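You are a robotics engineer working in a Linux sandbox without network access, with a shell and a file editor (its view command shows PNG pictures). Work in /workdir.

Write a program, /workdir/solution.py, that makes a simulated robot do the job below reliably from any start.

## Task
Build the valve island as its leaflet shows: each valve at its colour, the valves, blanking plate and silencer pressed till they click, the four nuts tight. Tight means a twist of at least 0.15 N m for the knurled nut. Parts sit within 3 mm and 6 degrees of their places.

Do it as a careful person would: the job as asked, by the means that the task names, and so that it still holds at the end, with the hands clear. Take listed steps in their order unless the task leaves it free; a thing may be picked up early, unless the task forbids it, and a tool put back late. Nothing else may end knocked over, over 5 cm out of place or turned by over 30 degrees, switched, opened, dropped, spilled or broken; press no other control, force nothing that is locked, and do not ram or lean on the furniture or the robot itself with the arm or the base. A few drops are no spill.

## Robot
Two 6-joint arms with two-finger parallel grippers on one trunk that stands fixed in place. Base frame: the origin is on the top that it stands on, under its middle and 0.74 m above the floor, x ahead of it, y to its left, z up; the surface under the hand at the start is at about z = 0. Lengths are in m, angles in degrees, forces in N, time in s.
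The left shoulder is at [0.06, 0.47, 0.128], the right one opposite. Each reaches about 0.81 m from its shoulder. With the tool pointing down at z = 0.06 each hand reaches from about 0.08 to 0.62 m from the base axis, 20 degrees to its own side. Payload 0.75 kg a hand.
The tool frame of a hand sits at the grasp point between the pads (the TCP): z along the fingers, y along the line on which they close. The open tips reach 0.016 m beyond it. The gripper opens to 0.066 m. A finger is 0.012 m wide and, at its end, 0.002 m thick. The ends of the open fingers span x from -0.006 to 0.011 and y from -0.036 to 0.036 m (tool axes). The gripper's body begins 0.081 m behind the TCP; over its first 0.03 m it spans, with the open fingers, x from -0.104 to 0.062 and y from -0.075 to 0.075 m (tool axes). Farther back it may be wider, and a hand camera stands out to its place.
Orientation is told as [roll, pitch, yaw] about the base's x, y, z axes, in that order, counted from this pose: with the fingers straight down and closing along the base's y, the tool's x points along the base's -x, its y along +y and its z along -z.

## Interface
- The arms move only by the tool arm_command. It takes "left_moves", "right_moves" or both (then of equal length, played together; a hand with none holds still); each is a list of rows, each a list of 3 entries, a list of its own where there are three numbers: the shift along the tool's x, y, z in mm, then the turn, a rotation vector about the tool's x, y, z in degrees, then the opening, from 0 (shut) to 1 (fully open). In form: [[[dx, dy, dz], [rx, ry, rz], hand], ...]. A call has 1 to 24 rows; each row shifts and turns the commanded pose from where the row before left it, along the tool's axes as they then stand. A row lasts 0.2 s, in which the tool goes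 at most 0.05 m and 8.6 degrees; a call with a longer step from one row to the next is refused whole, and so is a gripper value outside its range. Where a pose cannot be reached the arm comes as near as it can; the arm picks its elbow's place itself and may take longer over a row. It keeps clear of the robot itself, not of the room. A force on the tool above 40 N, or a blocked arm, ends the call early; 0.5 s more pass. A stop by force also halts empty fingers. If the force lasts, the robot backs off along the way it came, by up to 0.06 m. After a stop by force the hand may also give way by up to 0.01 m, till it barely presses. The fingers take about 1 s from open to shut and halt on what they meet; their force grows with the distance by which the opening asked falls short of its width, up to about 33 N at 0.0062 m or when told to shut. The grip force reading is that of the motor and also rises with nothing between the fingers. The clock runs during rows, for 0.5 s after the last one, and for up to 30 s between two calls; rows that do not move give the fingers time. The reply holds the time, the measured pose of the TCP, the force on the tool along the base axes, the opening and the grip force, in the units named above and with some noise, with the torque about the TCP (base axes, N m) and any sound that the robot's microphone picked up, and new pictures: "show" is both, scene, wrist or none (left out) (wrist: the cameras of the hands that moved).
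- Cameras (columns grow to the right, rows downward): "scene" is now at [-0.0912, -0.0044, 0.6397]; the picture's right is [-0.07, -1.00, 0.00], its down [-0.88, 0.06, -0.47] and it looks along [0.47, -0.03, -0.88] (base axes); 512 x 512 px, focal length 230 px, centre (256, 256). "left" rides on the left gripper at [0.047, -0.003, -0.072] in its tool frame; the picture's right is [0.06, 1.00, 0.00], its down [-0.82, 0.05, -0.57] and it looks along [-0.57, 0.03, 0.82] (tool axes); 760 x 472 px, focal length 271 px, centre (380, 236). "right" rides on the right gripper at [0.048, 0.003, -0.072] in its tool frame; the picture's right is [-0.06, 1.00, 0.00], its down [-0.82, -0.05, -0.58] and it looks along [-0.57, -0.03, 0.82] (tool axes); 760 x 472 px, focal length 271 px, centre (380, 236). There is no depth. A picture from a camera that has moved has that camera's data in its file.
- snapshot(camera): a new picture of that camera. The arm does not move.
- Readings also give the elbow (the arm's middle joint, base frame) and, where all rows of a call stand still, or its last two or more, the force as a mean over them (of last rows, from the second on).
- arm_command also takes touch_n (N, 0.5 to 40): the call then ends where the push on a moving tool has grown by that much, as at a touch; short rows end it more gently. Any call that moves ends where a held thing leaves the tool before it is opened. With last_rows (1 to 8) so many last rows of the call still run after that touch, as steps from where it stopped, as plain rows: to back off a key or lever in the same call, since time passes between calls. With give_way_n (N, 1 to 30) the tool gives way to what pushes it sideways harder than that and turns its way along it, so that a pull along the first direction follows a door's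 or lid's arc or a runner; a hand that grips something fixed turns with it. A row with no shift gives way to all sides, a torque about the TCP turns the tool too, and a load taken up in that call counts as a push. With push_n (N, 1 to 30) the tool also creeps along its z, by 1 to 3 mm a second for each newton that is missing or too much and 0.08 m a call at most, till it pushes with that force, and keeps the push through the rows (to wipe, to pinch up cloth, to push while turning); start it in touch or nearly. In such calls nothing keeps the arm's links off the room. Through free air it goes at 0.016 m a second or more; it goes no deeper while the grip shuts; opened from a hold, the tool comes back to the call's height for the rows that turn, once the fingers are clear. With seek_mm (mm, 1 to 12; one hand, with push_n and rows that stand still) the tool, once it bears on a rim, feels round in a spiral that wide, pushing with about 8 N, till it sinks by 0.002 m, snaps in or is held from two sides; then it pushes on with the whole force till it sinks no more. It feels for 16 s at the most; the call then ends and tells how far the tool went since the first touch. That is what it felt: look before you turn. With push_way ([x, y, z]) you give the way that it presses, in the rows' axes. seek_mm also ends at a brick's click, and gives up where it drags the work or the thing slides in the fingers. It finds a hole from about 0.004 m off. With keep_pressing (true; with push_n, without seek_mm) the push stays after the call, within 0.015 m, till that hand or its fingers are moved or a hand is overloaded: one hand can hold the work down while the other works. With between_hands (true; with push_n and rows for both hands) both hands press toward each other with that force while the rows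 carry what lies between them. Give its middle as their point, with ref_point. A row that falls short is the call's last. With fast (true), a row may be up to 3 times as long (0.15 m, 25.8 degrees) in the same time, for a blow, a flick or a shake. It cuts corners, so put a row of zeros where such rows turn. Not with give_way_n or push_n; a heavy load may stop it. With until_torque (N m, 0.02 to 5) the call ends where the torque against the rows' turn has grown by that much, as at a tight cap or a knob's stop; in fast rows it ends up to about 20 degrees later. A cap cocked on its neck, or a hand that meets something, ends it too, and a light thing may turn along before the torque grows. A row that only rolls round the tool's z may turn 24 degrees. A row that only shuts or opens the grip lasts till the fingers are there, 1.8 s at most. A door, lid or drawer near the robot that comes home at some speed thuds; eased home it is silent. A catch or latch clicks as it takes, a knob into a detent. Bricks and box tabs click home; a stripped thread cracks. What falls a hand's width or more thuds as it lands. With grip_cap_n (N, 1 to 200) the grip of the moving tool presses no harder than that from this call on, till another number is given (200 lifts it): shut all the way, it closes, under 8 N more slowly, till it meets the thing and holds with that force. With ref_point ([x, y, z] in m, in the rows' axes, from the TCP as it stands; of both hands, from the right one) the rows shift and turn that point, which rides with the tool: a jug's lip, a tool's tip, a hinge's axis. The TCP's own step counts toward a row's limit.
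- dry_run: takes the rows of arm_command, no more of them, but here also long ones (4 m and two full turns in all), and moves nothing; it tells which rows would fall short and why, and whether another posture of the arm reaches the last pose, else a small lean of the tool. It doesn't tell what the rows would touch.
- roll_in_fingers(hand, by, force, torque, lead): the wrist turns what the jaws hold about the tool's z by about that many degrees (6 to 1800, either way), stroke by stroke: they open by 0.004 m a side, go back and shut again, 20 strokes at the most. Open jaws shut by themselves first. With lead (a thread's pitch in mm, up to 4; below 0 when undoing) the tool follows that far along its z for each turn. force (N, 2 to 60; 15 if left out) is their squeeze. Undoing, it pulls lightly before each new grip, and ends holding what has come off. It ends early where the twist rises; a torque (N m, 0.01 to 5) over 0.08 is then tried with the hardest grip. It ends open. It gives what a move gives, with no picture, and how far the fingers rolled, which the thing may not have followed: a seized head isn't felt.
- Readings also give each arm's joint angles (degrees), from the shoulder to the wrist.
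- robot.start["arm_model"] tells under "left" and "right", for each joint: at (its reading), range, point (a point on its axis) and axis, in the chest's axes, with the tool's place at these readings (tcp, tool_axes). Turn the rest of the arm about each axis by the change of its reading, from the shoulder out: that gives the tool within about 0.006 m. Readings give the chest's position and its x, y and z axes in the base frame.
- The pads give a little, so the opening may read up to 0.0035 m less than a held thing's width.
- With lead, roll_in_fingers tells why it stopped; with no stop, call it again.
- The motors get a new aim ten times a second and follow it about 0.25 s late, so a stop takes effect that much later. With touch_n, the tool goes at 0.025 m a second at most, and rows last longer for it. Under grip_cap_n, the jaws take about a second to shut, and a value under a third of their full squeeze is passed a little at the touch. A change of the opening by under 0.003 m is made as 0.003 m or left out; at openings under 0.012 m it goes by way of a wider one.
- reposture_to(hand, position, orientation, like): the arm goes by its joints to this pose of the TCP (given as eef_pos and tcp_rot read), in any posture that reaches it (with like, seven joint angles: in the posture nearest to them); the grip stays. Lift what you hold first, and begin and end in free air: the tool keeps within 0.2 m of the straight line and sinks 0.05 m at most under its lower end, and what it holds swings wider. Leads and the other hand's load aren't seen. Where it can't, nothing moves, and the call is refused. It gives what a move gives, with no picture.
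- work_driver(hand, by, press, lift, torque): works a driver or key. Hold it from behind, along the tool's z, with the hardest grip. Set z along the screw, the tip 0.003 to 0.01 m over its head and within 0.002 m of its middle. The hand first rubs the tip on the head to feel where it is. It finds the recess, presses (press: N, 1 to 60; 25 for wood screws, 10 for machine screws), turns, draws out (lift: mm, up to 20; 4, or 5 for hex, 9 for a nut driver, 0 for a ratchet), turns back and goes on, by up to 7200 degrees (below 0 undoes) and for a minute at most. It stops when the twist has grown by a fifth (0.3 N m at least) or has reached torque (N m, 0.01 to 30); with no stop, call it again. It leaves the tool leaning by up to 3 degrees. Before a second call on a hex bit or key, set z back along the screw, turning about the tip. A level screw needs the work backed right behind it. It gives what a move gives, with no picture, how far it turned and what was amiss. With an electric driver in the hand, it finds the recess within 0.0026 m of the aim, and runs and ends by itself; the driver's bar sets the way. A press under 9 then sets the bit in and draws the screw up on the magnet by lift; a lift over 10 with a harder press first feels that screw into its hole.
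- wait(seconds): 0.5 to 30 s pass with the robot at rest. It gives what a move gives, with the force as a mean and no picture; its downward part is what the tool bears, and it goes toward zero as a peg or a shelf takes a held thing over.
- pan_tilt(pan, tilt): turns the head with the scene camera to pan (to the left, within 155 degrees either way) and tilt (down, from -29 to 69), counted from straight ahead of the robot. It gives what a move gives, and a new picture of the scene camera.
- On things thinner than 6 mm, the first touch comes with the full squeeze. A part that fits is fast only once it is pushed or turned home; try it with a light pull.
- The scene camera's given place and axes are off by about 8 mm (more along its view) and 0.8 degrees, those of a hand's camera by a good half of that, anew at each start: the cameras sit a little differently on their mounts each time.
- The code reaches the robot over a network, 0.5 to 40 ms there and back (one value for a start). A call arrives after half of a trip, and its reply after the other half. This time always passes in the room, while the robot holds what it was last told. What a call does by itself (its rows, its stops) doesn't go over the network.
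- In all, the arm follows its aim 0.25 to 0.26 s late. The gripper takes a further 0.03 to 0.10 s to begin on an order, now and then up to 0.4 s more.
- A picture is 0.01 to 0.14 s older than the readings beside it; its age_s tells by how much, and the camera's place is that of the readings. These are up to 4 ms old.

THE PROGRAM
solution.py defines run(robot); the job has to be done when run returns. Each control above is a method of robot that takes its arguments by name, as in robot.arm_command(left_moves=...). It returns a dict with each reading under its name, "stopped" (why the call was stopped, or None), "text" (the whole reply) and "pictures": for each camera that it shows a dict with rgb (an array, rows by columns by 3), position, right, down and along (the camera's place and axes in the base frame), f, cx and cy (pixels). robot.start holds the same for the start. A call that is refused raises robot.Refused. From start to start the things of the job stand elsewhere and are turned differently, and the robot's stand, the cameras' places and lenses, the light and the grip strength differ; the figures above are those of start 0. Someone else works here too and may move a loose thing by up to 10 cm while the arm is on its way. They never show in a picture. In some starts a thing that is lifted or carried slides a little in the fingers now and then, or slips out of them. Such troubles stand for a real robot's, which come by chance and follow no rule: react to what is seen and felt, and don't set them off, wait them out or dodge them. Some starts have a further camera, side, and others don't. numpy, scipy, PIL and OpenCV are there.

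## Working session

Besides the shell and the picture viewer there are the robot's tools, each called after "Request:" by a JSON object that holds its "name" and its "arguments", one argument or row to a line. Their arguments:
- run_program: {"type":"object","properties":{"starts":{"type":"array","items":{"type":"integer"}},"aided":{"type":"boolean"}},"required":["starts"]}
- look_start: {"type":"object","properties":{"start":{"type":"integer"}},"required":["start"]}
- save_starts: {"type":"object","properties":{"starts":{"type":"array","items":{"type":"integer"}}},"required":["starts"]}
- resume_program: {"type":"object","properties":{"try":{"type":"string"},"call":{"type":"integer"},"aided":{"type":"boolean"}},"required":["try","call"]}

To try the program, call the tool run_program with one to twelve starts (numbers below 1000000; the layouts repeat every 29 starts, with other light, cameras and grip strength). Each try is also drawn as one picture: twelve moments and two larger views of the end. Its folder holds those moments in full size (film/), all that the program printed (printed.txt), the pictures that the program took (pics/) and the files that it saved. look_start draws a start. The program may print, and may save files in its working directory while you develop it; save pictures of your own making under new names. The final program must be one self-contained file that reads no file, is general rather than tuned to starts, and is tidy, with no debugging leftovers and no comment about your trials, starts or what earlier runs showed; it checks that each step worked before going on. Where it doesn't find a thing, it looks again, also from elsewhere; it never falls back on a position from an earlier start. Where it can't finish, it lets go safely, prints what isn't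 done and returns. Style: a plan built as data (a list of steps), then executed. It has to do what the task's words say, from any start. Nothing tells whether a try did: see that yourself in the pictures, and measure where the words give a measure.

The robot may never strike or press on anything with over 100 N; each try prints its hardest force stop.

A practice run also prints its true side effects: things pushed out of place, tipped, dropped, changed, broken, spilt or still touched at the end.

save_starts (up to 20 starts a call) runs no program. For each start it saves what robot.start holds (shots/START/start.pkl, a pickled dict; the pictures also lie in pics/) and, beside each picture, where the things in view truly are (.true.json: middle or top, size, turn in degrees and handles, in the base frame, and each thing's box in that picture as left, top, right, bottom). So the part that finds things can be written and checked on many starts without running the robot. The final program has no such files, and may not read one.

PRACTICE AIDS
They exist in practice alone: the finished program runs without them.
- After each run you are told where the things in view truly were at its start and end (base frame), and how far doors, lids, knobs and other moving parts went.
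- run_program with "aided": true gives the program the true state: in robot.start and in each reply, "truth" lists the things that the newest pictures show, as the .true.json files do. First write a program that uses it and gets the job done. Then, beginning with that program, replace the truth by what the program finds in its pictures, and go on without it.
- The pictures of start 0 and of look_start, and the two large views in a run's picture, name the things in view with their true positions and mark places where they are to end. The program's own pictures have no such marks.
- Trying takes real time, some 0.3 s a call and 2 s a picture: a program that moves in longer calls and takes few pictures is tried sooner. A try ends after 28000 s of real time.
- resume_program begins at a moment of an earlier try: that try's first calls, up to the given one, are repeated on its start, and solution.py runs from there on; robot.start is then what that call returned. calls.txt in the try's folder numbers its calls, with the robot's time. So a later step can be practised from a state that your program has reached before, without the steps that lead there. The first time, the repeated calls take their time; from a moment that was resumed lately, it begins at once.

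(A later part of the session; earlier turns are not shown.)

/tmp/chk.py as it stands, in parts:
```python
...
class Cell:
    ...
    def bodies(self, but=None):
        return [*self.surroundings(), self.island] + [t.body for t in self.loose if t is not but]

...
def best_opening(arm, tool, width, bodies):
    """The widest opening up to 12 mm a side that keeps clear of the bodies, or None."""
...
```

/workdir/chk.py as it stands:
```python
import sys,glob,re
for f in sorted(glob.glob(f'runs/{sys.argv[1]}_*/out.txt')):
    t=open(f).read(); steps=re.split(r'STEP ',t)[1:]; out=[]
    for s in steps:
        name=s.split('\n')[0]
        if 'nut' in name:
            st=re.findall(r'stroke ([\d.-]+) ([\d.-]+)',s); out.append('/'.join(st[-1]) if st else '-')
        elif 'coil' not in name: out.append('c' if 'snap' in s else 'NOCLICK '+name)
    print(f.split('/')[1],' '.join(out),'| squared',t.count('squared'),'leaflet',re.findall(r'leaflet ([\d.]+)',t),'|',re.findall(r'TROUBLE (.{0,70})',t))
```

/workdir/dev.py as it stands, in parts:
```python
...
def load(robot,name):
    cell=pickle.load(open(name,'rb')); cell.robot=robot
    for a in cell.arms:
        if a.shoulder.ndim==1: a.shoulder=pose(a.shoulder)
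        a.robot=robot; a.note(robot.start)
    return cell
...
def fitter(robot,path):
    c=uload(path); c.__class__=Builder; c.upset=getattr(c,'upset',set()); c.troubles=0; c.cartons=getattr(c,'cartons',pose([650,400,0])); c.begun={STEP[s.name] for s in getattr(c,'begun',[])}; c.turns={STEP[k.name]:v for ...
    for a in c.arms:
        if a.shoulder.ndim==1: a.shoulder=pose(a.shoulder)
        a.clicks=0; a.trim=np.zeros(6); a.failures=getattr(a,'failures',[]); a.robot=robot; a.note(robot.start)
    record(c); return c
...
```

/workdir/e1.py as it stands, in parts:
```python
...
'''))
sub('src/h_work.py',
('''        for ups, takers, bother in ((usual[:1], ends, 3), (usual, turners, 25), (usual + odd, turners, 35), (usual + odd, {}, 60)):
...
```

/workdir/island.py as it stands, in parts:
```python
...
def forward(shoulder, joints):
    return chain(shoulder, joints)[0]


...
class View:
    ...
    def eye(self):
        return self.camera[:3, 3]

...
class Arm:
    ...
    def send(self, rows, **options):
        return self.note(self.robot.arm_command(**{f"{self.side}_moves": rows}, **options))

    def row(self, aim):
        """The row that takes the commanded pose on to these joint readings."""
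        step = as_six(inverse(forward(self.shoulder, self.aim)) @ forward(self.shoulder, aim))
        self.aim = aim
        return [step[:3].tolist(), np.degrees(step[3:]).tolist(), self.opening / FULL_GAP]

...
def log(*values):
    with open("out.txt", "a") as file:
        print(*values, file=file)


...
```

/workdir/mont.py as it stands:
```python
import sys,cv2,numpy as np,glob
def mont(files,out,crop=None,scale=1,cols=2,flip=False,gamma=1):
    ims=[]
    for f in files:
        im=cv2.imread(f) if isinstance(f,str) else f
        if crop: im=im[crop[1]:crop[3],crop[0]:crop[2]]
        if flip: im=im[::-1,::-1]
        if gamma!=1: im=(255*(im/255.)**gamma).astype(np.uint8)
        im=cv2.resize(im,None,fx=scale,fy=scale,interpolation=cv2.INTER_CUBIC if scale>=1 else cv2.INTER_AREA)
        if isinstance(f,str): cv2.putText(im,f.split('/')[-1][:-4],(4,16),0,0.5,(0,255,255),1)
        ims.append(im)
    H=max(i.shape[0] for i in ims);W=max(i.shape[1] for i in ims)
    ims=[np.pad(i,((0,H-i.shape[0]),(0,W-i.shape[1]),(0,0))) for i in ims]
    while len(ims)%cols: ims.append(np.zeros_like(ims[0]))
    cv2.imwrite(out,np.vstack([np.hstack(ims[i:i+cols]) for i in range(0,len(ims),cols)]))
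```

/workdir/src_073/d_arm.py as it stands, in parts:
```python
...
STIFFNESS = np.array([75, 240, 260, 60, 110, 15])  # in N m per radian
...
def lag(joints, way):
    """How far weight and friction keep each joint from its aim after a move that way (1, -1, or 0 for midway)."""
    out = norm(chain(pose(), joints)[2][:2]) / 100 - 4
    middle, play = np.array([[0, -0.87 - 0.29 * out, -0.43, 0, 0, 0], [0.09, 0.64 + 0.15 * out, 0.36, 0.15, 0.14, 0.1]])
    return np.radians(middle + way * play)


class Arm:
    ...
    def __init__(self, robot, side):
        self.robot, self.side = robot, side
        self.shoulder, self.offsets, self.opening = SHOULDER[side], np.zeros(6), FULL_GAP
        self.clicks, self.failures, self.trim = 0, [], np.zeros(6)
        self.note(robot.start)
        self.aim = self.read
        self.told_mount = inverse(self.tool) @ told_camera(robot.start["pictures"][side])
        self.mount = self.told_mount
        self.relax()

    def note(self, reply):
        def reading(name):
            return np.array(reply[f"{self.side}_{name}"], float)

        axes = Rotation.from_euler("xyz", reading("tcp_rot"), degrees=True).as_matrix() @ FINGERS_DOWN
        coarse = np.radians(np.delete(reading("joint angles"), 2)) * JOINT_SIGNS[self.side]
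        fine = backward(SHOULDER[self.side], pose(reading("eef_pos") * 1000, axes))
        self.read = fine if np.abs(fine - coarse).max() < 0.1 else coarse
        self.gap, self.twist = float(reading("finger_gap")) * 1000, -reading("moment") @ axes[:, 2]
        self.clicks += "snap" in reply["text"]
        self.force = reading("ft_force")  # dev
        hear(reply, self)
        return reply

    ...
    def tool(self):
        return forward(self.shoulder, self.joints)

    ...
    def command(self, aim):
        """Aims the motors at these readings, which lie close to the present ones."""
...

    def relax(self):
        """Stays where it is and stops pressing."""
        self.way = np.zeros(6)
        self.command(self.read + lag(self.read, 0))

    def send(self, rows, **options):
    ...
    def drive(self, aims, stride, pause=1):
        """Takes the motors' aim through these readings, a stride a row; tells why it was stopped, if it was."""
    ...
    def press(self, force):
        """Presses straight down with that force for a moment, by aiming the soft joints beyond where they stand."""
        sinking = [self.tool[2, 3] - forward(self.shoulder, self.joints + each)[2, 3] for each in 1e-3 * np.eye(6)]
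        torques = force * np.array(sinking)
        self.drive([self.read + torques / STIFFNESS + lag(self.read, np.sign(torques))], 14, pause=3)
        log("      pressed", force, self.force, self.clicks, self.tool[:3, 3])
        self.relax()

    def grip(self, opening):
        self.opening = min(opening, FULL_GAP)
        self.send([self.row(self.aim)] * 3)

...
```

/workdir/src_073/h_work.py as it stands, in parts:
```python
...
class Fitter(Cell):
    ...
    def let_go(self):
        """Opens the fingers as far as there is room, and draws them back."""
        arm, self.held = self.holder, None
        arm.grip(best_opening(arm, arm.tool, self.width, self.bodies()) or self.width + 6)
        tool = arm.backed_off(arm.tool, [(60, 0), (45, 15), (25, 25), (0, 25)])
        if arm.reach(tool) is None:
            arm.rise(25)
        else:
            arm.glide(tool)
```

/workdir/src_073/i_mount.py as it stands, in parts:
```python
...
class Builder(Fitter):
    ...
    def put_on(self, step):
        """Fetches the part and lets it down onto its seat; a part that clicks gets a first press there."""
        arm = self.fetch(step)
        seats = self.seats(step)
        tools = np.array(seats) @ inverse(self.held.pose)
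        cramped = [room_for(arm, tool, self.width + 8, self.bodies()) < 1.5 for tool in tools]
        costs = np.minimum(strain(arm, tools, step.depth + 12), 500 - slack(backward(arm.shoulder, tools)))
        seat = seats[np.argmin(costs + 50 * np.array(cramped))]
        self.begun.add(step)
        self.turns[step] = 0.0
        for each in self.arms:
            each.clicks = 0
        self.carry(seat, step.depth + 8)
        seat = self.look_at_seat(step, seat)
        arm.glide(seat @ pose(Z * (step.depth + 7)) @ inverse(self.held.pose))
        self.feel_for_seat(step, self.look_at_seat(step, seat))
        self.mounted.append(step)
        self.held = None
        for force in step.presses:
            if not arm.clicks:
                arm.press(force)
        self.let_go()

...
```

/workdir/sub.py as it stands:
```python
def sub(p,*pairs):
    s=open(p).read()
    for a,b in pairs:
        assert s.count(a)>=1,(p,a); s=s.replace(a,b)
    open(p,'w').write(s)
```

```bash
cd /workdir; python - <<'E'
from sub import sub
sub('src/d_arm.py',
 ("self.clicks, self.failures, self.trim = 0, [], np.zeros(6)","self.clicked, self.failures, self.trim = False, [], np.zeros(6)"),
 ('''        self.clicks += "snap" in reply["text"]
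''','''        snap, pop = (reply["text"].rfind(sound) for sound in ("snap", "pop"))  # a part going home, or coming loose
        self.clicked = self.clicked if snap == pop else snap > pop
'''),
 ('''        """Presses straight down with that force for a moment, by aiming the soft joints beyond where they stand."""
''','''        """Presses straight down with that force for a moment, by aiming the soft joints beyond where they stand.

        It then eases off only so far that friction leaves a slight push, and no pull on what the fingers hold.
        """
'''),
 ('''        self.drive([self.read + torques / STIFFNESS + lag(self.read, np.sign(torques))], 14, pause=3)
        log("      pressed", force, self.force, self.clicks, self.tool[:3, 3])
        self.relax()
''','''        self.drive([self.read + torques / STIFFNESS + lag(self.read, np.sign(torques))], 14, pause=3)
        log("      pressed", force, self.force, self.clicked, self.tool[:3, 3])
        self.relax(np.sign(torques))
        log("      eased", self.force, self.clicked, self.tool[:3, 3])
'''),
 ('''    def relax(self):
        """Stays where it is and stops pressing."""
        self.way = np.zeros(6)
        self.command(self.read + lag(self.read, 0))
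''','''    def relax(self, way=0):
        """Stays where it is and stops pressing, with the joints as if they had come that way."""
        self.way = way * np.ones(6)
        self.command(self.read + lag(self.read, way))
'''))
s=open('src/i_mount.py').read().replace('each.clicks = 0','each.clicked = False').replace('arm.clicks','arm.clicked'); open('src/i_mount.py','w').write(s)
sub('src/h_work.py',('''        arm.grip(best_opening(arm, arm.tool, self.width, self.bodies()) or self.width + 6)
''','''        arm.grip(best_opening(arm, arm.tool, self.width, self.bodies()) or self.width + 6)
        log("      opened", arm.force, arm.tool[:3, 3])
'''))
sub('dev.py',("a.robot=robot; a.note(robot.start)","a.robot=robot; a.clicked=False; a.note(robot.start)"))
sub('chk.py',("out.append('c' if 'snap' in s else 'NOCLICK '+name)","out.append('c' if s.rfind('heard: snap')>s.rfind('heard: pop') else 'NOCLICK '+name)"),("'| squared',","'| pops',t.count('heard: pop'),'squared',"))
E
grep -n clicks src/*.py; sh build.sh; python chk.py 073 | cut -c1-150; sh from.sh 073_start128 silencer "blanking plate"
```

```text
src/i_mount.py:72:        """Fetches the part and lets it down onto its seat; a part that clicks gets a first press there."""
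073_start123 c c c c c c 6.09/0.39 6.07/0.38 6.05/0.4 6.07/0.43 | pops 0 squared 0 leaflet ['0.59', '0.59'] | []
073_start124 c c c c c c 6.03/0.42 6.03/0.41 6.03/0.41 6.04/0.4 | pops 0 squared 0 leaflet ['0.46', '0.57'] | []
073_start125 c c c c c c 6.05/0.42 6.08/0.4 6.03/0.41 6.12/0.4 | pops 0 squared 1 leaflet ['0.5', '0.57'] | []
073_start126 c c c c c c 6.16/0.3 6.04/0.36 6.08/0.36 6.09/0.36 | pops 0 squared 0 leaflet ['0.59', '0.6'] | []
073_start127 c c c c c c 6.03/0.38 6.05/0.39 6.03/0.38 6.03/0.4 | pops 0 squared 0 leaflet ['0.5', '0.6'] | []
073_start128 c c c c c NOCLICK blanking plate 6.21/0.4 6.07/0.41 6.11/0.41 6.07/0.45 | pops 1 squared 0 leaflet ['0.5', '0.54'] | []
073_start129 c c c c c c 6.08/0.39 6.07/0.38 6.08/0.41 6.03/0.36 | pops 0 squared 0 leaflet ['0.59', '0.58'] | []
073_start130 c c c c c c 6.05/0.47 6.1/0.42 6.07/0.42 6.1/0.4 | pops 0 squared 0 leaflet ['0.58', '0.57'] | []
280 501.6 s wait
```

Request:
{"name": "resume_program", "arguments": {
  "try": "073_start128",
  "call": 280
}}

```text
start 128: the program ran to its end; ended at 562 s after 39 calls; force stops 1, the hardest at 40 N; side effects: none; picture: runs/074_start128/film.png
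truly, at the start (base frame, m): valve manifold middle [0.309, -0.112, 0.025], turned -88.0 degrees; solenoid coil middle [0.398, -0.043, 0.014], turned 10.0 degrees; solenoid coil middle [0.171, -0.249, 0.014], turned -81.0 degrees; solenoid coil middle [0.185, -0.024, 0.014], turned -44.0 degrees; solenoid coil middle [0.411, -0.255, 0.014], turned -106.0 degrees; red valve middle [0.321, 0.299, 0.036], turned -65.0 degrees; knurled nut middle [0.401, 0.108, 0.007], turned -98.0 degrees; green valve middle [0.167, 0.091, 0.015], turned -61.0 degrees; knurled nut middle [0.466, 0.064, 0.007], turned -122.0 degrees; yellow valve middle [0.19, 0.273, 0.015], turned 70.0 degrees; knurled nut middle [0.478, 0.283, 0.007], turned 97.0 degrees; blue valve middle [0.33, 0.22, 0.036], turned -55.0 degrees; knurled nut middle [0.383, 0.411, 0.007], turned 110.0 degrees; silencer middle [0.323, -0.388, 0.009], turned -65.0 degrees; blanking plate middle [0.516, -0.418, 0.01], turned -117.0 degrees; valve island leaflet middle [0.629, -0.148, 0.133], turned -86.0 degrees
truly, at the end (base frame, m): valve manifold middle [0.309, -0.112, 0.025], turned -88.0 degrees; solenoid coil middle [0.398, -0.043, 0.014], turned 10.0 degrees; solenoid coil middle [0.171, -0.249, 0.014], turned -81.0 degrees; solenoid coil middle [0.185, -0.024, 0.014], turned -44.0 degrees; solenoid coil middle [0.411, -0.255, 0.014], turned -106.0 degrees; red valve middle [0.309, -0.007, 0.07], turned -88.0 degrees; knurled nut middle [0.401, 0.108, 0.007], turned -98.0 degrees; green valve middle [0.31, -0.055, 0.07], turned -88.0 degrees; knurled nut middle [0.466, 0.064, 0.007], turned -122.0 degrees; yellow valve middle [0.312, -0.103, 0.07], turned -88.0 degrees; knurled nut middle [0.478, 0.283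, 0.007], turned 97.0 degrees; blue valve middle [0.314, -0.15, 0.07], turned -88.0 degrees; knurled nut middle [0.383, 0.411, 0.007], turned 110.0 degrees; silencer middle [0.325, -0.248, 0.063], turned 142.0 degrees; blanking plate middle [0.316, -0.199, 0.044], turned -88.0 degrees; silencer holder middle [0.38, -0.405, 0.009], turned -90.0 degrees
left: []
```

```bash
cd /workdir; tail -22 runs/074_start128/out.txt | cut -c1-200
```

```text
#view 5 right
   held 0.95 105 [-0.    0.01  0.01  0.06 -0.    0.  ]
   island 0.71 131 [-0.14  0.03 -0.1   0.    0.   -0.05]
   rel [-0.24 -0.16 17.5   0.06  0.01  0.02]
      miss [-0.49  0.14  0.1 ] [ 0.07 -0.03  0.01  0.03  0.06  0.13]
      miss [-0.39  0.14  0.1 ] [ 0.01  0.   -0.06  0.17  0.12 -0.02]
   entry [-0.16 -0.43 14.09 -0.14  0.02 -0.09]
      sank 5.7 [ 0.89 -0.49 -5.62]
      sank 11.4 [  0.48  -0.27 -11.83]
      sank 17.1 [  0.49  -0.38 -12.32]
      lowered [  0.49  -0.38 -12.32]
   down blanking plate [ 0.1   0.09  1.78 -0.02  0.11 -0.08]
      pressed 20 [ 2.   2.8 27.9] False [ 314.33 -198.85   56.33]
      eased [-1.  -2.8  5.2] False [ 314.33 -198.75   56.53]
   ! time_s: 549.0 | heard: snap ([314.4, -198.8, 55.7], [3.4, 1.1, 37.3], 28.9)
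      pressed 30 [ 3.4  1.1 37.3] True [ 314.36 -198.85   55.65]
   ! time_s: 549.5 | heard: pop | stopped (right hand): the force on the tool passed its limit at 40 N (the readings are from after the stop); the commanded pose is now the measured one ([314.1, -198.
      eased [-2.5 -5.  -0.7] False [ 314.06 -198.94   55.25]
   ! time_s: 550.9 | heard: snap ([314.9, -200.7, 58.3], [-4.3, -6.1, 7.9], 35.2)
      opened [-4.3 -6.1  7.9] [ 314.87 -200.65   58.34]
MARK blanking_plate 554.4
#view 6 scene
```

```bash
cd /workdir; f=$(ls shots/*/pics/*scene*.true.json | head -1); python - <<E
import json
j=json.load(open("$f")); 
for t in (j if isinstance(j,list) else j.get('things',j)):
    if 'plate' in t['name'] or 'manifold' in t['name']: print(t)
E
sed -n 80,140p dev.py; grep -n "" runs/074_start128/calls.txt | tail -16 | cut -c1-250; grep -h -A1 "heard: snap" runs/07*/out.txt runs/06*/out.txt runs/05*/out.txt | grep pressed | awk '{print $2}' | sort | uniq -c
```

```text
{'name': 'valve manifold', 'centre': [0.229, -0.027, 0.025], 'size': [0.319, 0.09, 0.05], 'yaw': -172.0, 'tilt': 0, 'foot_top_z': [0.0, 0.05], 'box': [236, 214, 286, 313]}
{'name': 'blanking plate', 'centre': [0.32, -0.338, 0.01], 'size': [0.03, 0.06, 0.02], 'yaw': 14.0, 'tilt': 0, 'foot_top_z': [0.0, 0.02], 'box': [338, 223, 360, 237]}
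        arm=[a for a in c.arms if a.side==side]
        with open('views.pkl','ab') as f: pickle.dump(dict(read=arm and arm[0].read,side=side,camera=v.camera,f=v.f,gap=gap,tool=v.hiding[0].pose if v.hiding else None,sum=int(v.rgb.sum()),**state()),f)
        VIEWS.append(1); log('#view',len(VIEWS)-1,side); return v
    Arm.view=lambda self: keep(old(self),self.side,self.gap)
    Cell.overview=lambda self: keep(ov(self),'scene',0)
def recorded(run):
    rows=[]
    with open(run+'/views.pkl','rb') as f:
        while True:
            try: rows.append(uload(f)); rows[-1]['mounted']=[STEP[s.name] for s in rows[-1]['mounted']]
            except EOFError: break
    files=sorted(glob.glob(run+'/pics/*.png'),key=lambda p:int(os.path.basename(p).split('_')[0]))[-len(rows):]
    for r,p in zip(rows,files): r['path']=p
    return rows
def replay(row):
    p=load_pic(row['path']); assert int(p['rgb'].sum())==row['sum'],row['path']
    v=View(p,row['camera'],None if row['tool'] is None else Body(fingers_shape(row['gap']),row['tool']))
    c=Builder.__new__(Builder); c.upset=set()
    import copy,types
    for k in ('manifold','leaflet','mounted','loose','held'): setattr(c,k,copy.deepcopy(row[k]))
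    c.cartons=row.get('cartons',pose([650,400,0])); c.holder=types.SimpleNamespace(tool=row['tool']); c.traced=row.get('traced')
    return c,v
STEP={s.name:s for s in PLAN}
def fitter(robot,path):
    c=uload(path); c.__class__=Builder; c.upset=getattr(c,'upset',set()); c.troubles=0; c.cartons=getattr(c,'cartons',pose([650,400,0])); c.begun={STEP[s.name] for s in getattr(c,'begun',[])}; c.turns={STEP[k.name]:v for k,v in getattr(c,'turns',{}).items()}; c.done=[STEP[s.name] for s in getattr(c,'done',c.mounted)]; c.looks=getattr(c,'looks',[]); c.last_place=getattr(c,'last_place',c.manifold[:3,3]); c.mounted=[STEP[s.name] for s in c.mounted]; c.robot=robot
    for a in c.arms:
        if a.shoulder.ndim==1: a.shoulder=pose(a.shoulder)
        a.clicks=0; a.trim=np.zeros(6); a.failures=getattr(a,'failures',[]); a.robot=robot; a.clicked=False; a.note(robot.start)
    record(c); return c
def mark(c,name):
    dump(c,name+'.pkl'); log('MARK',name,c.robot.wait(seconds=.5)['time_s'])

def work(c):
    work_through(c,I.PLAN); attempt(c,'clearing the hands',c.overview,c.free_hands); print('left:',[s.name for s in I.PLAN if s not in c.done])
LIMIT=[14]
def hook(c,name):
    if name=='begin': record(c)
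    elif name=='trouble':
        c.troubles=getattr(c,'troubles',0)+1
        if c.troubles>=LIMIT[0]: raise SystemExit('too many troubles')
    else: mark(c,name.replace(' ','_'))
I.hook=hook
304:304 540.8 s reposture_to
305:305 541.5 s reposture_to
306:306 542.4 s arm_command
307:307 543.4 s arm_command
308:308 544.3 s arm_command
309:309 545.0 s reposture_to
310:310 546.5 s arm_command
311:311 547.2 s reposture_to
312:312 549.0 s arm_command
313:313 549.5 s reposture_to
314:314 550.9 s arm_command
315:315 553.4 s arm_command
316:316 554.4 s wait
317:317 559.7 s arm_command
318:318 562.0 s arm_command
319:319 562.0 s snapshot
    253 20
     24 25
     27 30
```

```bash
cd /workdir; cat > solution.py <<'E'
import sys; sys.path.insert(0,'/workdir')
from dev import *
def run(robot):
    c=fitter(robot,'/workdir/runs/073_start128/silencer.pkl'); arm=[a for a in c.arms if a.side=='right'][0]; c.holder=arm
    arm.opening=0; arm.aim=arm.read; arm.relax()
    def p(tag,r=None): print(tag,arm.force,arm.tool[:3,3],round(arm.gap,2),arm.clicked, [l for l in (r or {'text':''})['text'].split('\n') if 'heard' in l], r and r['left_moment' if 0 else 'right_moment'])
    p('start')
    sinking=np.array([arm.tool[2,3]-forward(arm.shoulder,arm.joints+e)[2,3] for e in 1e-3*np.eye(6)])
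    base=arm.read.copy(); way=np.sign(sinking)
    for f in (10,20,24,27,30,30,27,24,20,15,10,5,0,-4,-8,-12):
        r=arm.send([arm.row(base+f*sinking/STIFFNESS+lag(base,way))]+[arm.row(arm.aim)]*2); p(f,r)
        if r['stopped']: print('stopped'); break
E
```

```text
(no output)
```

Request:
{"name": "resume_program", "arguments": {
  "try": "074_start128",
  "call": 311
}}

```text
start 128: the program ran to its end; ended at 566 s after 17 calls; force stops 0; side effects: vi blank is still touched; vi valve blue is still touched; picture: runs/075_start128/film.png
truly, at the start (base frame, m): valve manifold middle [0.309, -0.112, 0.025], turned -88.0 degrees; solenoid coil middle [0.398, -0.043, 0.014], turned 10.0 degrees; solenoid coil middle [0.171, -0.249, 0.014], turned -81.0 degrees; solenoid coil middle [0.185, -0.024, 0.014], turned -44.0 degrees; solenoid coil middle [0.411, -0.255, 0.014], turned -106.0 degrees; red valve middle [0.321, 0.299, 0.036], turned -65.0 degrees; knurled nut middle [0.401, 0.108, 0.007], turned -98.0 degrees; green valve middle [0.167, 0.091, 0.015], turned -61.0 degrees; knurled nut middle [0.466, 0.064, 0.007], turned -122.0 degrees; yellow valve middle [0.19, 0.273, 0.015], turned 70.0 degrees; knurled nut middle [0.478, 0.283, 0.007], turned 97.0 degrees; blue valve middle [0.33, 0.22, 0.036], turned -55.0 degrees; knurled nut middle [0.383, 0.411, 0.007], turned 110.0 degrees; silencer middle [0.323, -0.388, 0.009], turned -65.0 degrees; blanking plate middle [0.516, -0.418, 0.01], turned -117.0 degrees; valve island leaflet middle [0.629, -0.148, 0.133], turned -86.0 degrees
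truly, at the end (base frame, m): valve manifold middle [0.309, -0.112, 0.025], turned -88.0 degrees; solenoid coil middle [0.398, -0.043, 0.014], turned 10.0 degrees; solenoid coil middle [0.171, -0.249, 0.014], turned -81.0 degrees; solenoid coil middle [0.185, -0.024, 0.014], turned -44.0 degrees; solenoid coil middle [0.411, -0.255, 0.014], turned -106.0 degrees; red valve middle [0.309, -0.007, 0.07], turned -88.0 degrees; knurled nut middle [0.401, 0.108, 0.007], turned -98.0 degrees; green valve middle [0.31, -0.055, 0.07], turned -88.0 degrees; knurled nut middle [0.466, 0.064, 0.007], turned -122.0 degrees; yellow valve middle [0.312, -0.103, 0.07], turned -88.0 degrees; knurled nut middle [0.478, 0.283, 0.007], turned 97.0 degrees; blue valve middle [0.314, -0.15, 0.07], turned -88.0 degrees; knurled nut middle [0.383, 0.411, 0.007], turned 110.0 degrees; silencer middle [0.325, -0.248, 0.063], turned 142.0 degrees; blanking plate middle [0.315, -0.199, 0.044], turned -88.0 degrees; silencer holder middle [0.38, -0.405, 0.009], turned -90.0 degrees
start [-0.1  0.7 -1. ] [ 314.43 -198.65   56.63] 29.2 False [] None
10 [ 1.3 -1.3 16.4] [ 314.44 -198.85   56.43] 29.2 False [] [0.14, 0.1, -0.02]
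20 [ 3.7  4.4 28. ] [ 314.44 -198.85   56.33] 29.2 False [] [0.29, 0.39, 0.03]
24 [ 4.4  4.7 33.9] [ 314.43 -198.95   56.23] 29.2 False [] [0.45, 0.41, 0.08]
27 [ 2.2  1.5 33.4] [ 314.25 -198.85   56.15] 29.2 True ['heard: snap'] [0.83, 0.79, 0.29]
30 [ 1.9 -0.2 36.1] [ 314.16 -198.95   55.75] 28.9 False ['heard: pop'] [1.57, 0.98, 0.57]
30 [ 2.2 -0.3 35.8] [ 314.16 -198.95   55.65] 28.9 False [] [1.59, 0.96, 0.51]
27 [-3.6 -8.4 27.9] [ 314.05 -198.95   55.74] 28.9 False [] [2.06, 0.27, 0.77]
24 [-0.9 -4.6 27.5] [ 314.05 -198.95   55.75] 28.9 True ['heard: snap'] [2.12, 0.28, 0.67]
20 [-0.6 -3.3 22.9] [ 314.05 -198.85   55.75] 28.9 True [] [1.78, 0.29, 0.53]
15 [-1.6 -3.7 17.3] [ 314.05 -198.85   55.75] 28.9 True [] [1.72, 0.2, 0.49]
10 [ 2.   1.5 14.6] [ 314.05 -198.85   55.75] 28.9 True [] [0.68, 0.34, 0.26]
5 [-0.6 -2.2  6.8] [ 314.05 -198.85   55.75] 28.9 True [] [1.13, 0.03, 0.42]
0 [ 2.  -1.3  4.3] [ 314.05 -198.75   55.75] 28.9 True [] [1.51, 0.52, 0.54]
-4 [-1.  -4.4 -4.6] [ 313.95 -198.75   55.75] 28.9 True [] [1.31, -0.03, 0.54]
-8 [ 2.9  2.9 -1.9] [ 313.95 -198.75   55.75] 28.9 True [] [0.86, 0.83, 0.24]
-12 [  0.6   1.  -10.7] [ 313.95 -198.75   55.75] 28.9 True [] [0.66, 0.25, 0.27]
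```

View /workdir/runs/075_start128/film.png

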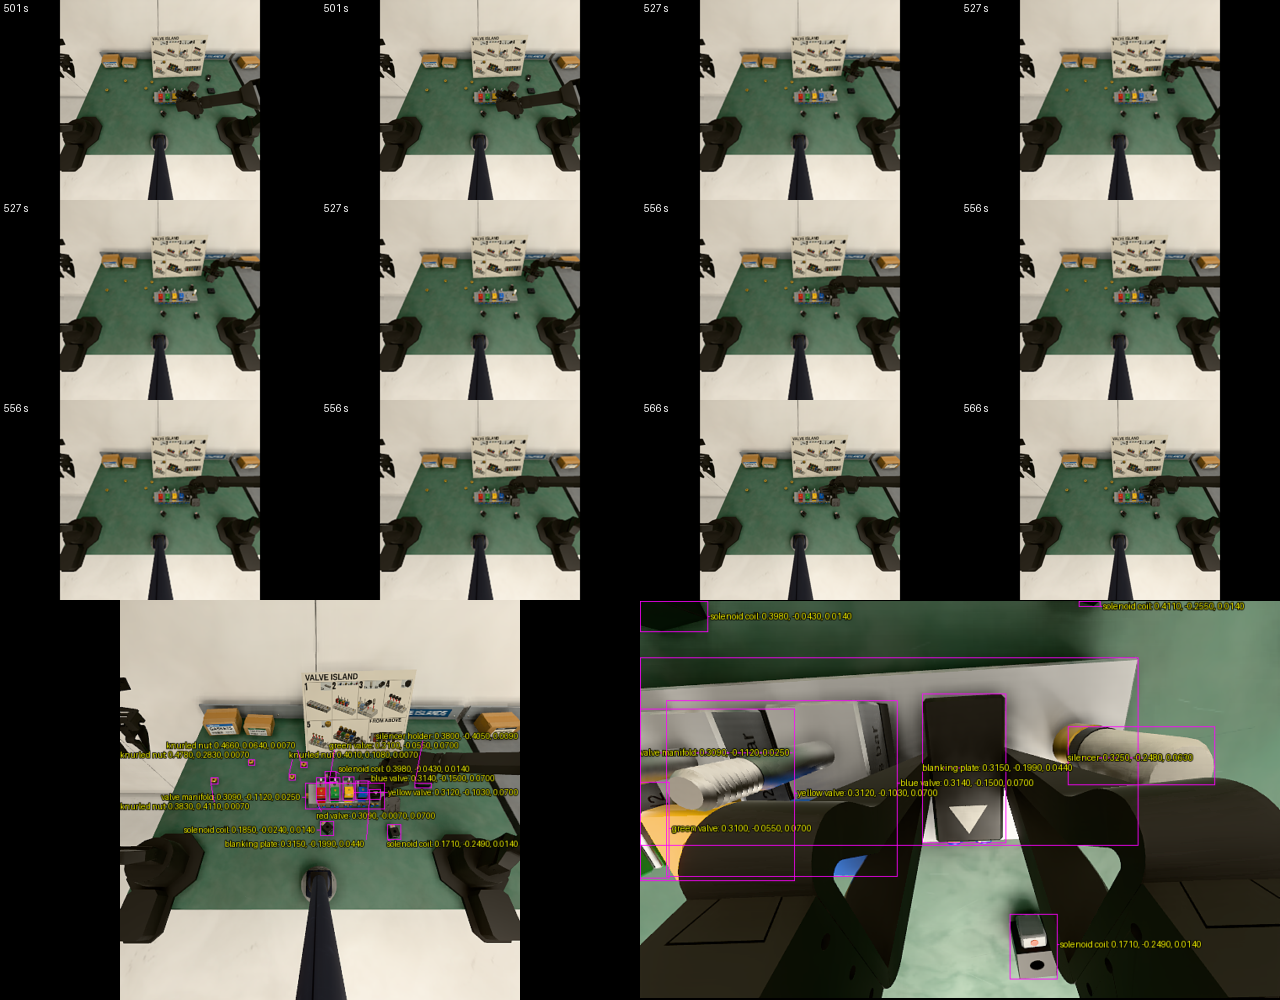

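```bash
cd /workdir; cat src/g_grips.py; grep -n "STEP blanking" -A30 runs/073_start128/out.txt | cut -c1-160
```

```text
# ---------------------------------------------------------------- choosing grips

PAD, TIPS = np.array([0, 0, 11.5]), np.array([2.2, 0, 15.7])  # in the tool's frame: where the fingers hold, and end
TAKING_LEAN, PUTTING_LEAN = 47, 68  # how far the hand may lean to take a thing from the table, and to put it down
OPEN = np.array([300, 0, 0])  # where both hands reach well
# For each kind: where the fingertips may hold it, the direction in which they close, its width there,
# what that hold costs beside the best, and whether it is steady enough for mounting.
HOLDS = {
    **{kind: [((0, 0, 22), X, 30, 0, True), ((0, STEM_Y, 48), Y, 9, 3, False), ((0, 0, 20), Y, 60, 6, False),
              ((0, -14, 20.5), Z, 41, 6, False)] for kind in VALVES},
    "blanking plate": [((0, 0, 11), X, 30, 0, True), ((0, 0, 10), Z, 20, 3, False), ((0, 0, 10), Y, 60, 6, True)],
    "coil": [((0, 0, 16), X, 28, 0, True), ((0, 6, 15), Y, 40, 3, False), ((0, -8, 14), Z, 28, 4, False)],
    "silencer": [((0, 0, 36), X, 18, 0, True)],
    "nut": [((0, 0, 9.5), X, 23, 0, True), ((0, 0, 6), X, 23, 2, False), ((0, 0, 7), Z, 14, 4, False)],
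}
Grip = namedtuple("Grip", "number pose width cost steady")  # the pose is the tool's, in the thing's frame
Way = namedtuple("Way", "cost arm grip start stop")  # poses of the thing; no stop where it goes to its seat


@functools.cache
def grips(kind):
    result = []
    for point, closing, width, cost, steady in HOLDS[kind]:
        first = np.roll(closing, 1)
        for y, degrees in itertools.product((closing, -closing), range(0, 360, 15)):
            z = apply(turn(closing, degrees), first)
            axes = np.array([np.cross(y, z), y, z]).T
            tool, balls = pose(point - axes @ PAD, axes), hand_balls(min(width + 10, FULL_GAP))
            if (SHAPES[kind].clearance(apply(tool, balls[:, :3])) - balls[:, 3]).min() > 1:
                result.append(Grip(len(result), tool, width, cost, steady))
    return result


def equivalents(kind, where):
    """The poses that can't be told from this one."""
    if kind not in ROUND:
        return [where]
    if abs(where[2, 2]) > 0.9:
        return [where @ turn(Z, yaw) for yaw in range(0, 360, 20)]
    x = unit(np.cross(Z, where[:3, 2]))
    return [pose(where[:3, 3], np.array([x, np.cross(where[:3, 2], x), where[:3, 2]]).T)]


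def nearest_equivalent(kind, where, like):
    """The pose that can't be told from this one and is turned most nearly as the other is."""
    if kind not in ROUND:
        return where
    return where @ turn(Z, heading(where[:3, :3].T @ like[:3, 0]))


def gap_to_feet(arm, tools):
    """How far the hand in these poses is from the room round the arm's foot and the mast's that it is kept out of."""
    balls = np.array([(0, s * y, z, r) for s in (-1, 1) for y, z, r in ((56, -100, 30), (47, -60, 24), (30, 10, 3))]
                     + [(47, 0, -80, 18), (-80, 0, -108, 30), (0, 0, -145, 48), (0, 0, -215, 48)])
    x, y, z = np.moveaxis(tools[..., :3, :3] @ balls[:, :3].T + tools[..., :3, 3:], -2, 0)
    beside = np.minimum(np.hypot(x - arm.shoulder[0, 3], y - arm.shoulder[1, 3]) - 114, np.hypot(x, y) - 54)
    return (np.hypot(np.maximum(beside, 0), np.maximum(z - 85, 0)) - balls[:, 3]).min(-1)


def strain(arm, tools, lift=25.0, most_lean=PUTTING_LEAN):
    """What it costs the arm to take each of these poses and one a little higher: inf where it can't."""
    lean = np.degrees(np.arccos(np.clip(-tools[..., 2, 2], -1, 1)))
    room = np.minimum(slack(backward(arm.shoulder, tools)), slack(backward(arm.shoulder, pose(Z * lift) @ tools)))
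    usable = (room > 0) & (lean < most_lean) & (np.abs(tools[..., 2, 1]) < 0.25)
    hemmed = (np.maximum(15 - gap_to_feet(arm, tools), 0) / 3.5) ** 2
    failed = sum((norm((tools - tool)[..., :3, 3]) < 80) * (norm((tools - tool)[..., :3, :3]).max(-1) < 0.3)
                 for tool in arm.failures)
    stretched = np.maximum(12 - room, 0) / 4 + np.maximum(3.5 - room, 0) ** 2
    cost = (lean / 25) ** 2 + lean / 15 + stretched + hemmed + 8 * failed ** 2
    return np.where(usable, cost, np.inf)


def room_for(arm, tool, opening, bodies):
    """How near the hand comes to anything at this pose and on its last stretch to it."""
    joints = [backward(arm.shoulder, tool @ pose(-Z * back)) for back in (0, 15, 35)]
    balls = [arm_balls(arm, q, opening) for q in joints if not np.isnan(q).any()]
    return clearance(np.vstack(balls), bodies, table=1.0) if balls else -1


def best_opening(arm, tool, width, bodies):
    """The widest opening up to 12 mm a side that keeps clear of the bodies, or None."""
    for spare, needed in ((24, 4), (16, 3), (10, 2), (6, 1.5)):
        opening = min(width + spare, FULL_GAP)
        if room_for(arm, tool, opening, bodies) > needed:
            return opening
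    return None


def ways_to_hold(arms, kind, poses, bodies, lift=25.0, lean=TAKING_LEAN):
    """For each arm and grip that work at one of these poses of a thing: the cost and the cheapest such pose."""
    ways, options = {}, grips(kind)
    tools = np.array(poses)[:, None] @ np.array([grip.pose for grip in options])
    for arm in arms:
        costs = strain(arm, tools, lift, lean)
        for number, grip in enumerate(options):
            for index in np.argsort(costs[:, number])[:8]:
                if np.isinf(costs[index, number]):
                    break
                opening = best_opening(arm, tools[index, number], grip.width, bodies)
                if opening:
                    tight = (min(grip.width + 24, FULL_GAP) - opening) / 12
                    ways[arm, number] = costs[index, number] + grip.cost + tight, poses[index]
                    break
    return ways


def free_spots(kind, bodies):
    """Places in front of the robot where the thing can be put down with room round it."""
    spots = np.array([(x, y, 10.0) for x in range(70, 460, 25) for y in range(-350, 351, 25)])
    distance = np.min([shape.clearance(apply(inverse(where), spots)) for shape, where in bodies], 0)
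    need = norm(SHAPES[kind].size[:2]) / 2 + 12
    return spots[distance > need] * [1, 1, 0], np.maximum(need + 30 - distance[distance > need], 0) / 15


def stopover(kind, starts, ends, up, toward, bodies):
    """The cheapest way to put the thing down with that side up, where one of the ends can take it; else None."""
    options = grips(kind)
    spots, cramped = free_spots(kind, bodies)
    rests = np.array([turn(Z, yaw) @ resting(kind, up) for yaw in range(0, 360, 20)])
    poses = np.array([pose(spot) for spot in spots])[:, None] @ rests
    begin = next(iter(starts.values()))[1][:3, 3]
    detour = (norm(spots - begin) + 0.7 * norm(spots - toward)) / 150 + cramped

    def cheapest(ways, lean):
        keys = [key for key in sorted(ways, key=lambda key: ways[key][0])
                if (rests @ options[key[1]].pose)[:, 2, 2].min() < -math.cos(math.radians(lean))][:24]
        costs = [strain(arm, poses @ options[number].pose, 25, lean) + ways[arm, number][0] for arm, number in keys]
        return keys, np.array(costs).reshape(len(keys), *poses.shape[:2])

    def first_clear(keys, costs, where):
        """The cheapest arm and grip that have room at this pose, and their cost."""
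        for index in np.argsort(costs)[:6]:
            arm, number = keys[index]
            opening = min(options[number].width + 16, FULL_GAP)
            if np.isfinite(costs[index]) and room_for(arm, where @ options[number].pose, opening, bodies) > 3:
                return keys[index], costs[index]
        return None, np.inf

    put_keys, put = cheapest(starts, PUTTING_LEAN)
    take_keys, take = cheapest(ends if put_keys else {}, TAKING_LEAN)
    if not put_keys or (ends and not take_keys):
        return None
    total = put.min(0) + (take.min(0) if ends else 0) + detour[:, None]
    best, least = None, np.inf
    for flat in np.argsort(total, None)[:600]:
        i, j = np.unravel_index(flat, total.shape)
        if total[i, j] >= least - 3:
            break
        key, cost = first_clear(put_keys, put[:, i, j], poses[i, j])
        cost += detour[i] + (first_clear(take_keys, take[:, i, j], poses[i, j])[1] if key and ends else 0)
        if cost < least:
            best, least = Way(cost, key[0], options[key[1]], starts[key][1], poses[i, j]), cost
    return best


def way_out(arms, thing, bodies):
    """The cheapest way to pinch a thing across its middle, however it lies, and slide it into the open; else None."""
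    corners, ways = apply(thing.pose, thing.body.shape.corners), []

    def room(shift):
        balls = [np.c_[corners + share * shift, np.zeros(len(corners))] for share in (0.25, 0.5, 1)]
        return sum(min(clearance(each, bodies, np.inf), 25) for each in balls) - norm(thing.middle + shift - OPEN) / 10

    slide = pose(max((rotation(Z * a) @ X * 45 for a in np.radians(range(0, 360, 20))), key=room))
    for arm, yaw, lean in itertools.product(arms, range(0, 360, 15), range(-45, 46, 15)):
        axes = tool_axes(yaw, lean, yaw)
        tool, width = pose(thing.middle - axes @ PAD, axes), 2 * np.abs((corners - thing.middle) @ axes[:, 1]).max()
        cost = strain(arm, np.array([tool, slide @ tool])).sum() + width / 5
        if cost < np.inf and width < 58 and all(best_opening(arm, at, width, bodies) for at in (tool, slide @ tool)):
            grip = Grip(None, inverse(thing.pose) @ tool, width, 0, False)
            ways.append(Way(cost, arm, grip, thing.pose, slide @ thing.pose))
    return min(ways, key=lambda way: way.cost, default=None)

237:STEP blanking plate
238-#view 63 right
239-   identify [ 514. -412.    0.] blanking plate [ 518. -417.   10.] [1.   8.59] 0.95
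240-move blanking plate [ 518. -417.   10.] right 4.2 30 lean 15 None
241-#view 64 right
242-#view 65 right
243-   near 0.97 [-0.31  0.18 -0.44  0.22  0.01  0.01]
244-      miss [-0.1   1.01  0.61] [ 0.12 -0.05 -0.07  0.05  0.13 -0.21]
245-      miss [-0.4   0.5   0.51] [ 0.07 -0.21  0.27 -0.06 -0.29  0.05]
246-#view 66 right
247-   gripped 0.96 109 [ 0.48 -0.1  -0.43  0.34 -0.04  0.01]
248-#view 67 right
249-   held 0.99 108 [-0.03  0.04  0.08  0.03  0.05  0.02]
250-   island 0.72 155 [ 0.27 -1.46 -0.18 -0.    0.01  0.49]
251-   rel [-0.24 -0.06 29.94 -0.26 -0.05 -0.68]
252-#view 68 right
253-   held 0.98 107 [-0.01  0.    0.01  0.01  0.04  0.  ]
254-   island 0.69 129 [-0.07  0.25 -0.03 -0.01  0.01  0.05]
255-   rel [ 0.08 -0.72 16.62 -0.01  0.16 -0.21]
256-      miss [-0.3   0.25 -0.07] [-0.11 -0.05  0.04  0.41 -0.13 -0.61]
257-   entry [-0.34 -0.36 13.92 -0.2   0.18  0.29]
258-      sank 5.6 [-0.1  -0.39 -5.11]
259-      sank 11.3 [ -0.02  -0.17 -11.33]
260-      lowered [ -0.02  -0.38 -11.82]
261-   down blanking plate [-0.01 -0.45  2.11 -0.09  0.36 -0.18]
262-      pressed 20 [ 3.1  3.5 26.7] 0 [ 313.33 -198.95   56.24]
263-   ! time_s: 548.7 | heard: snap ([313.4, -198.9, 55.7], [-0.3, -2.8, 32.5], 29.2)
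264-      pressed 30 [-0.3 -2.8 32.5] 1 [ 313.45 -198.95   55.75]
265-   ! time_s: 549.5 | heard: pop ([313.4, -198.7, 56.4], [-0.3, 0.5, 1.8], 29.2)
266-MARK blanking_plate 554.1
267-STEP red coil
```

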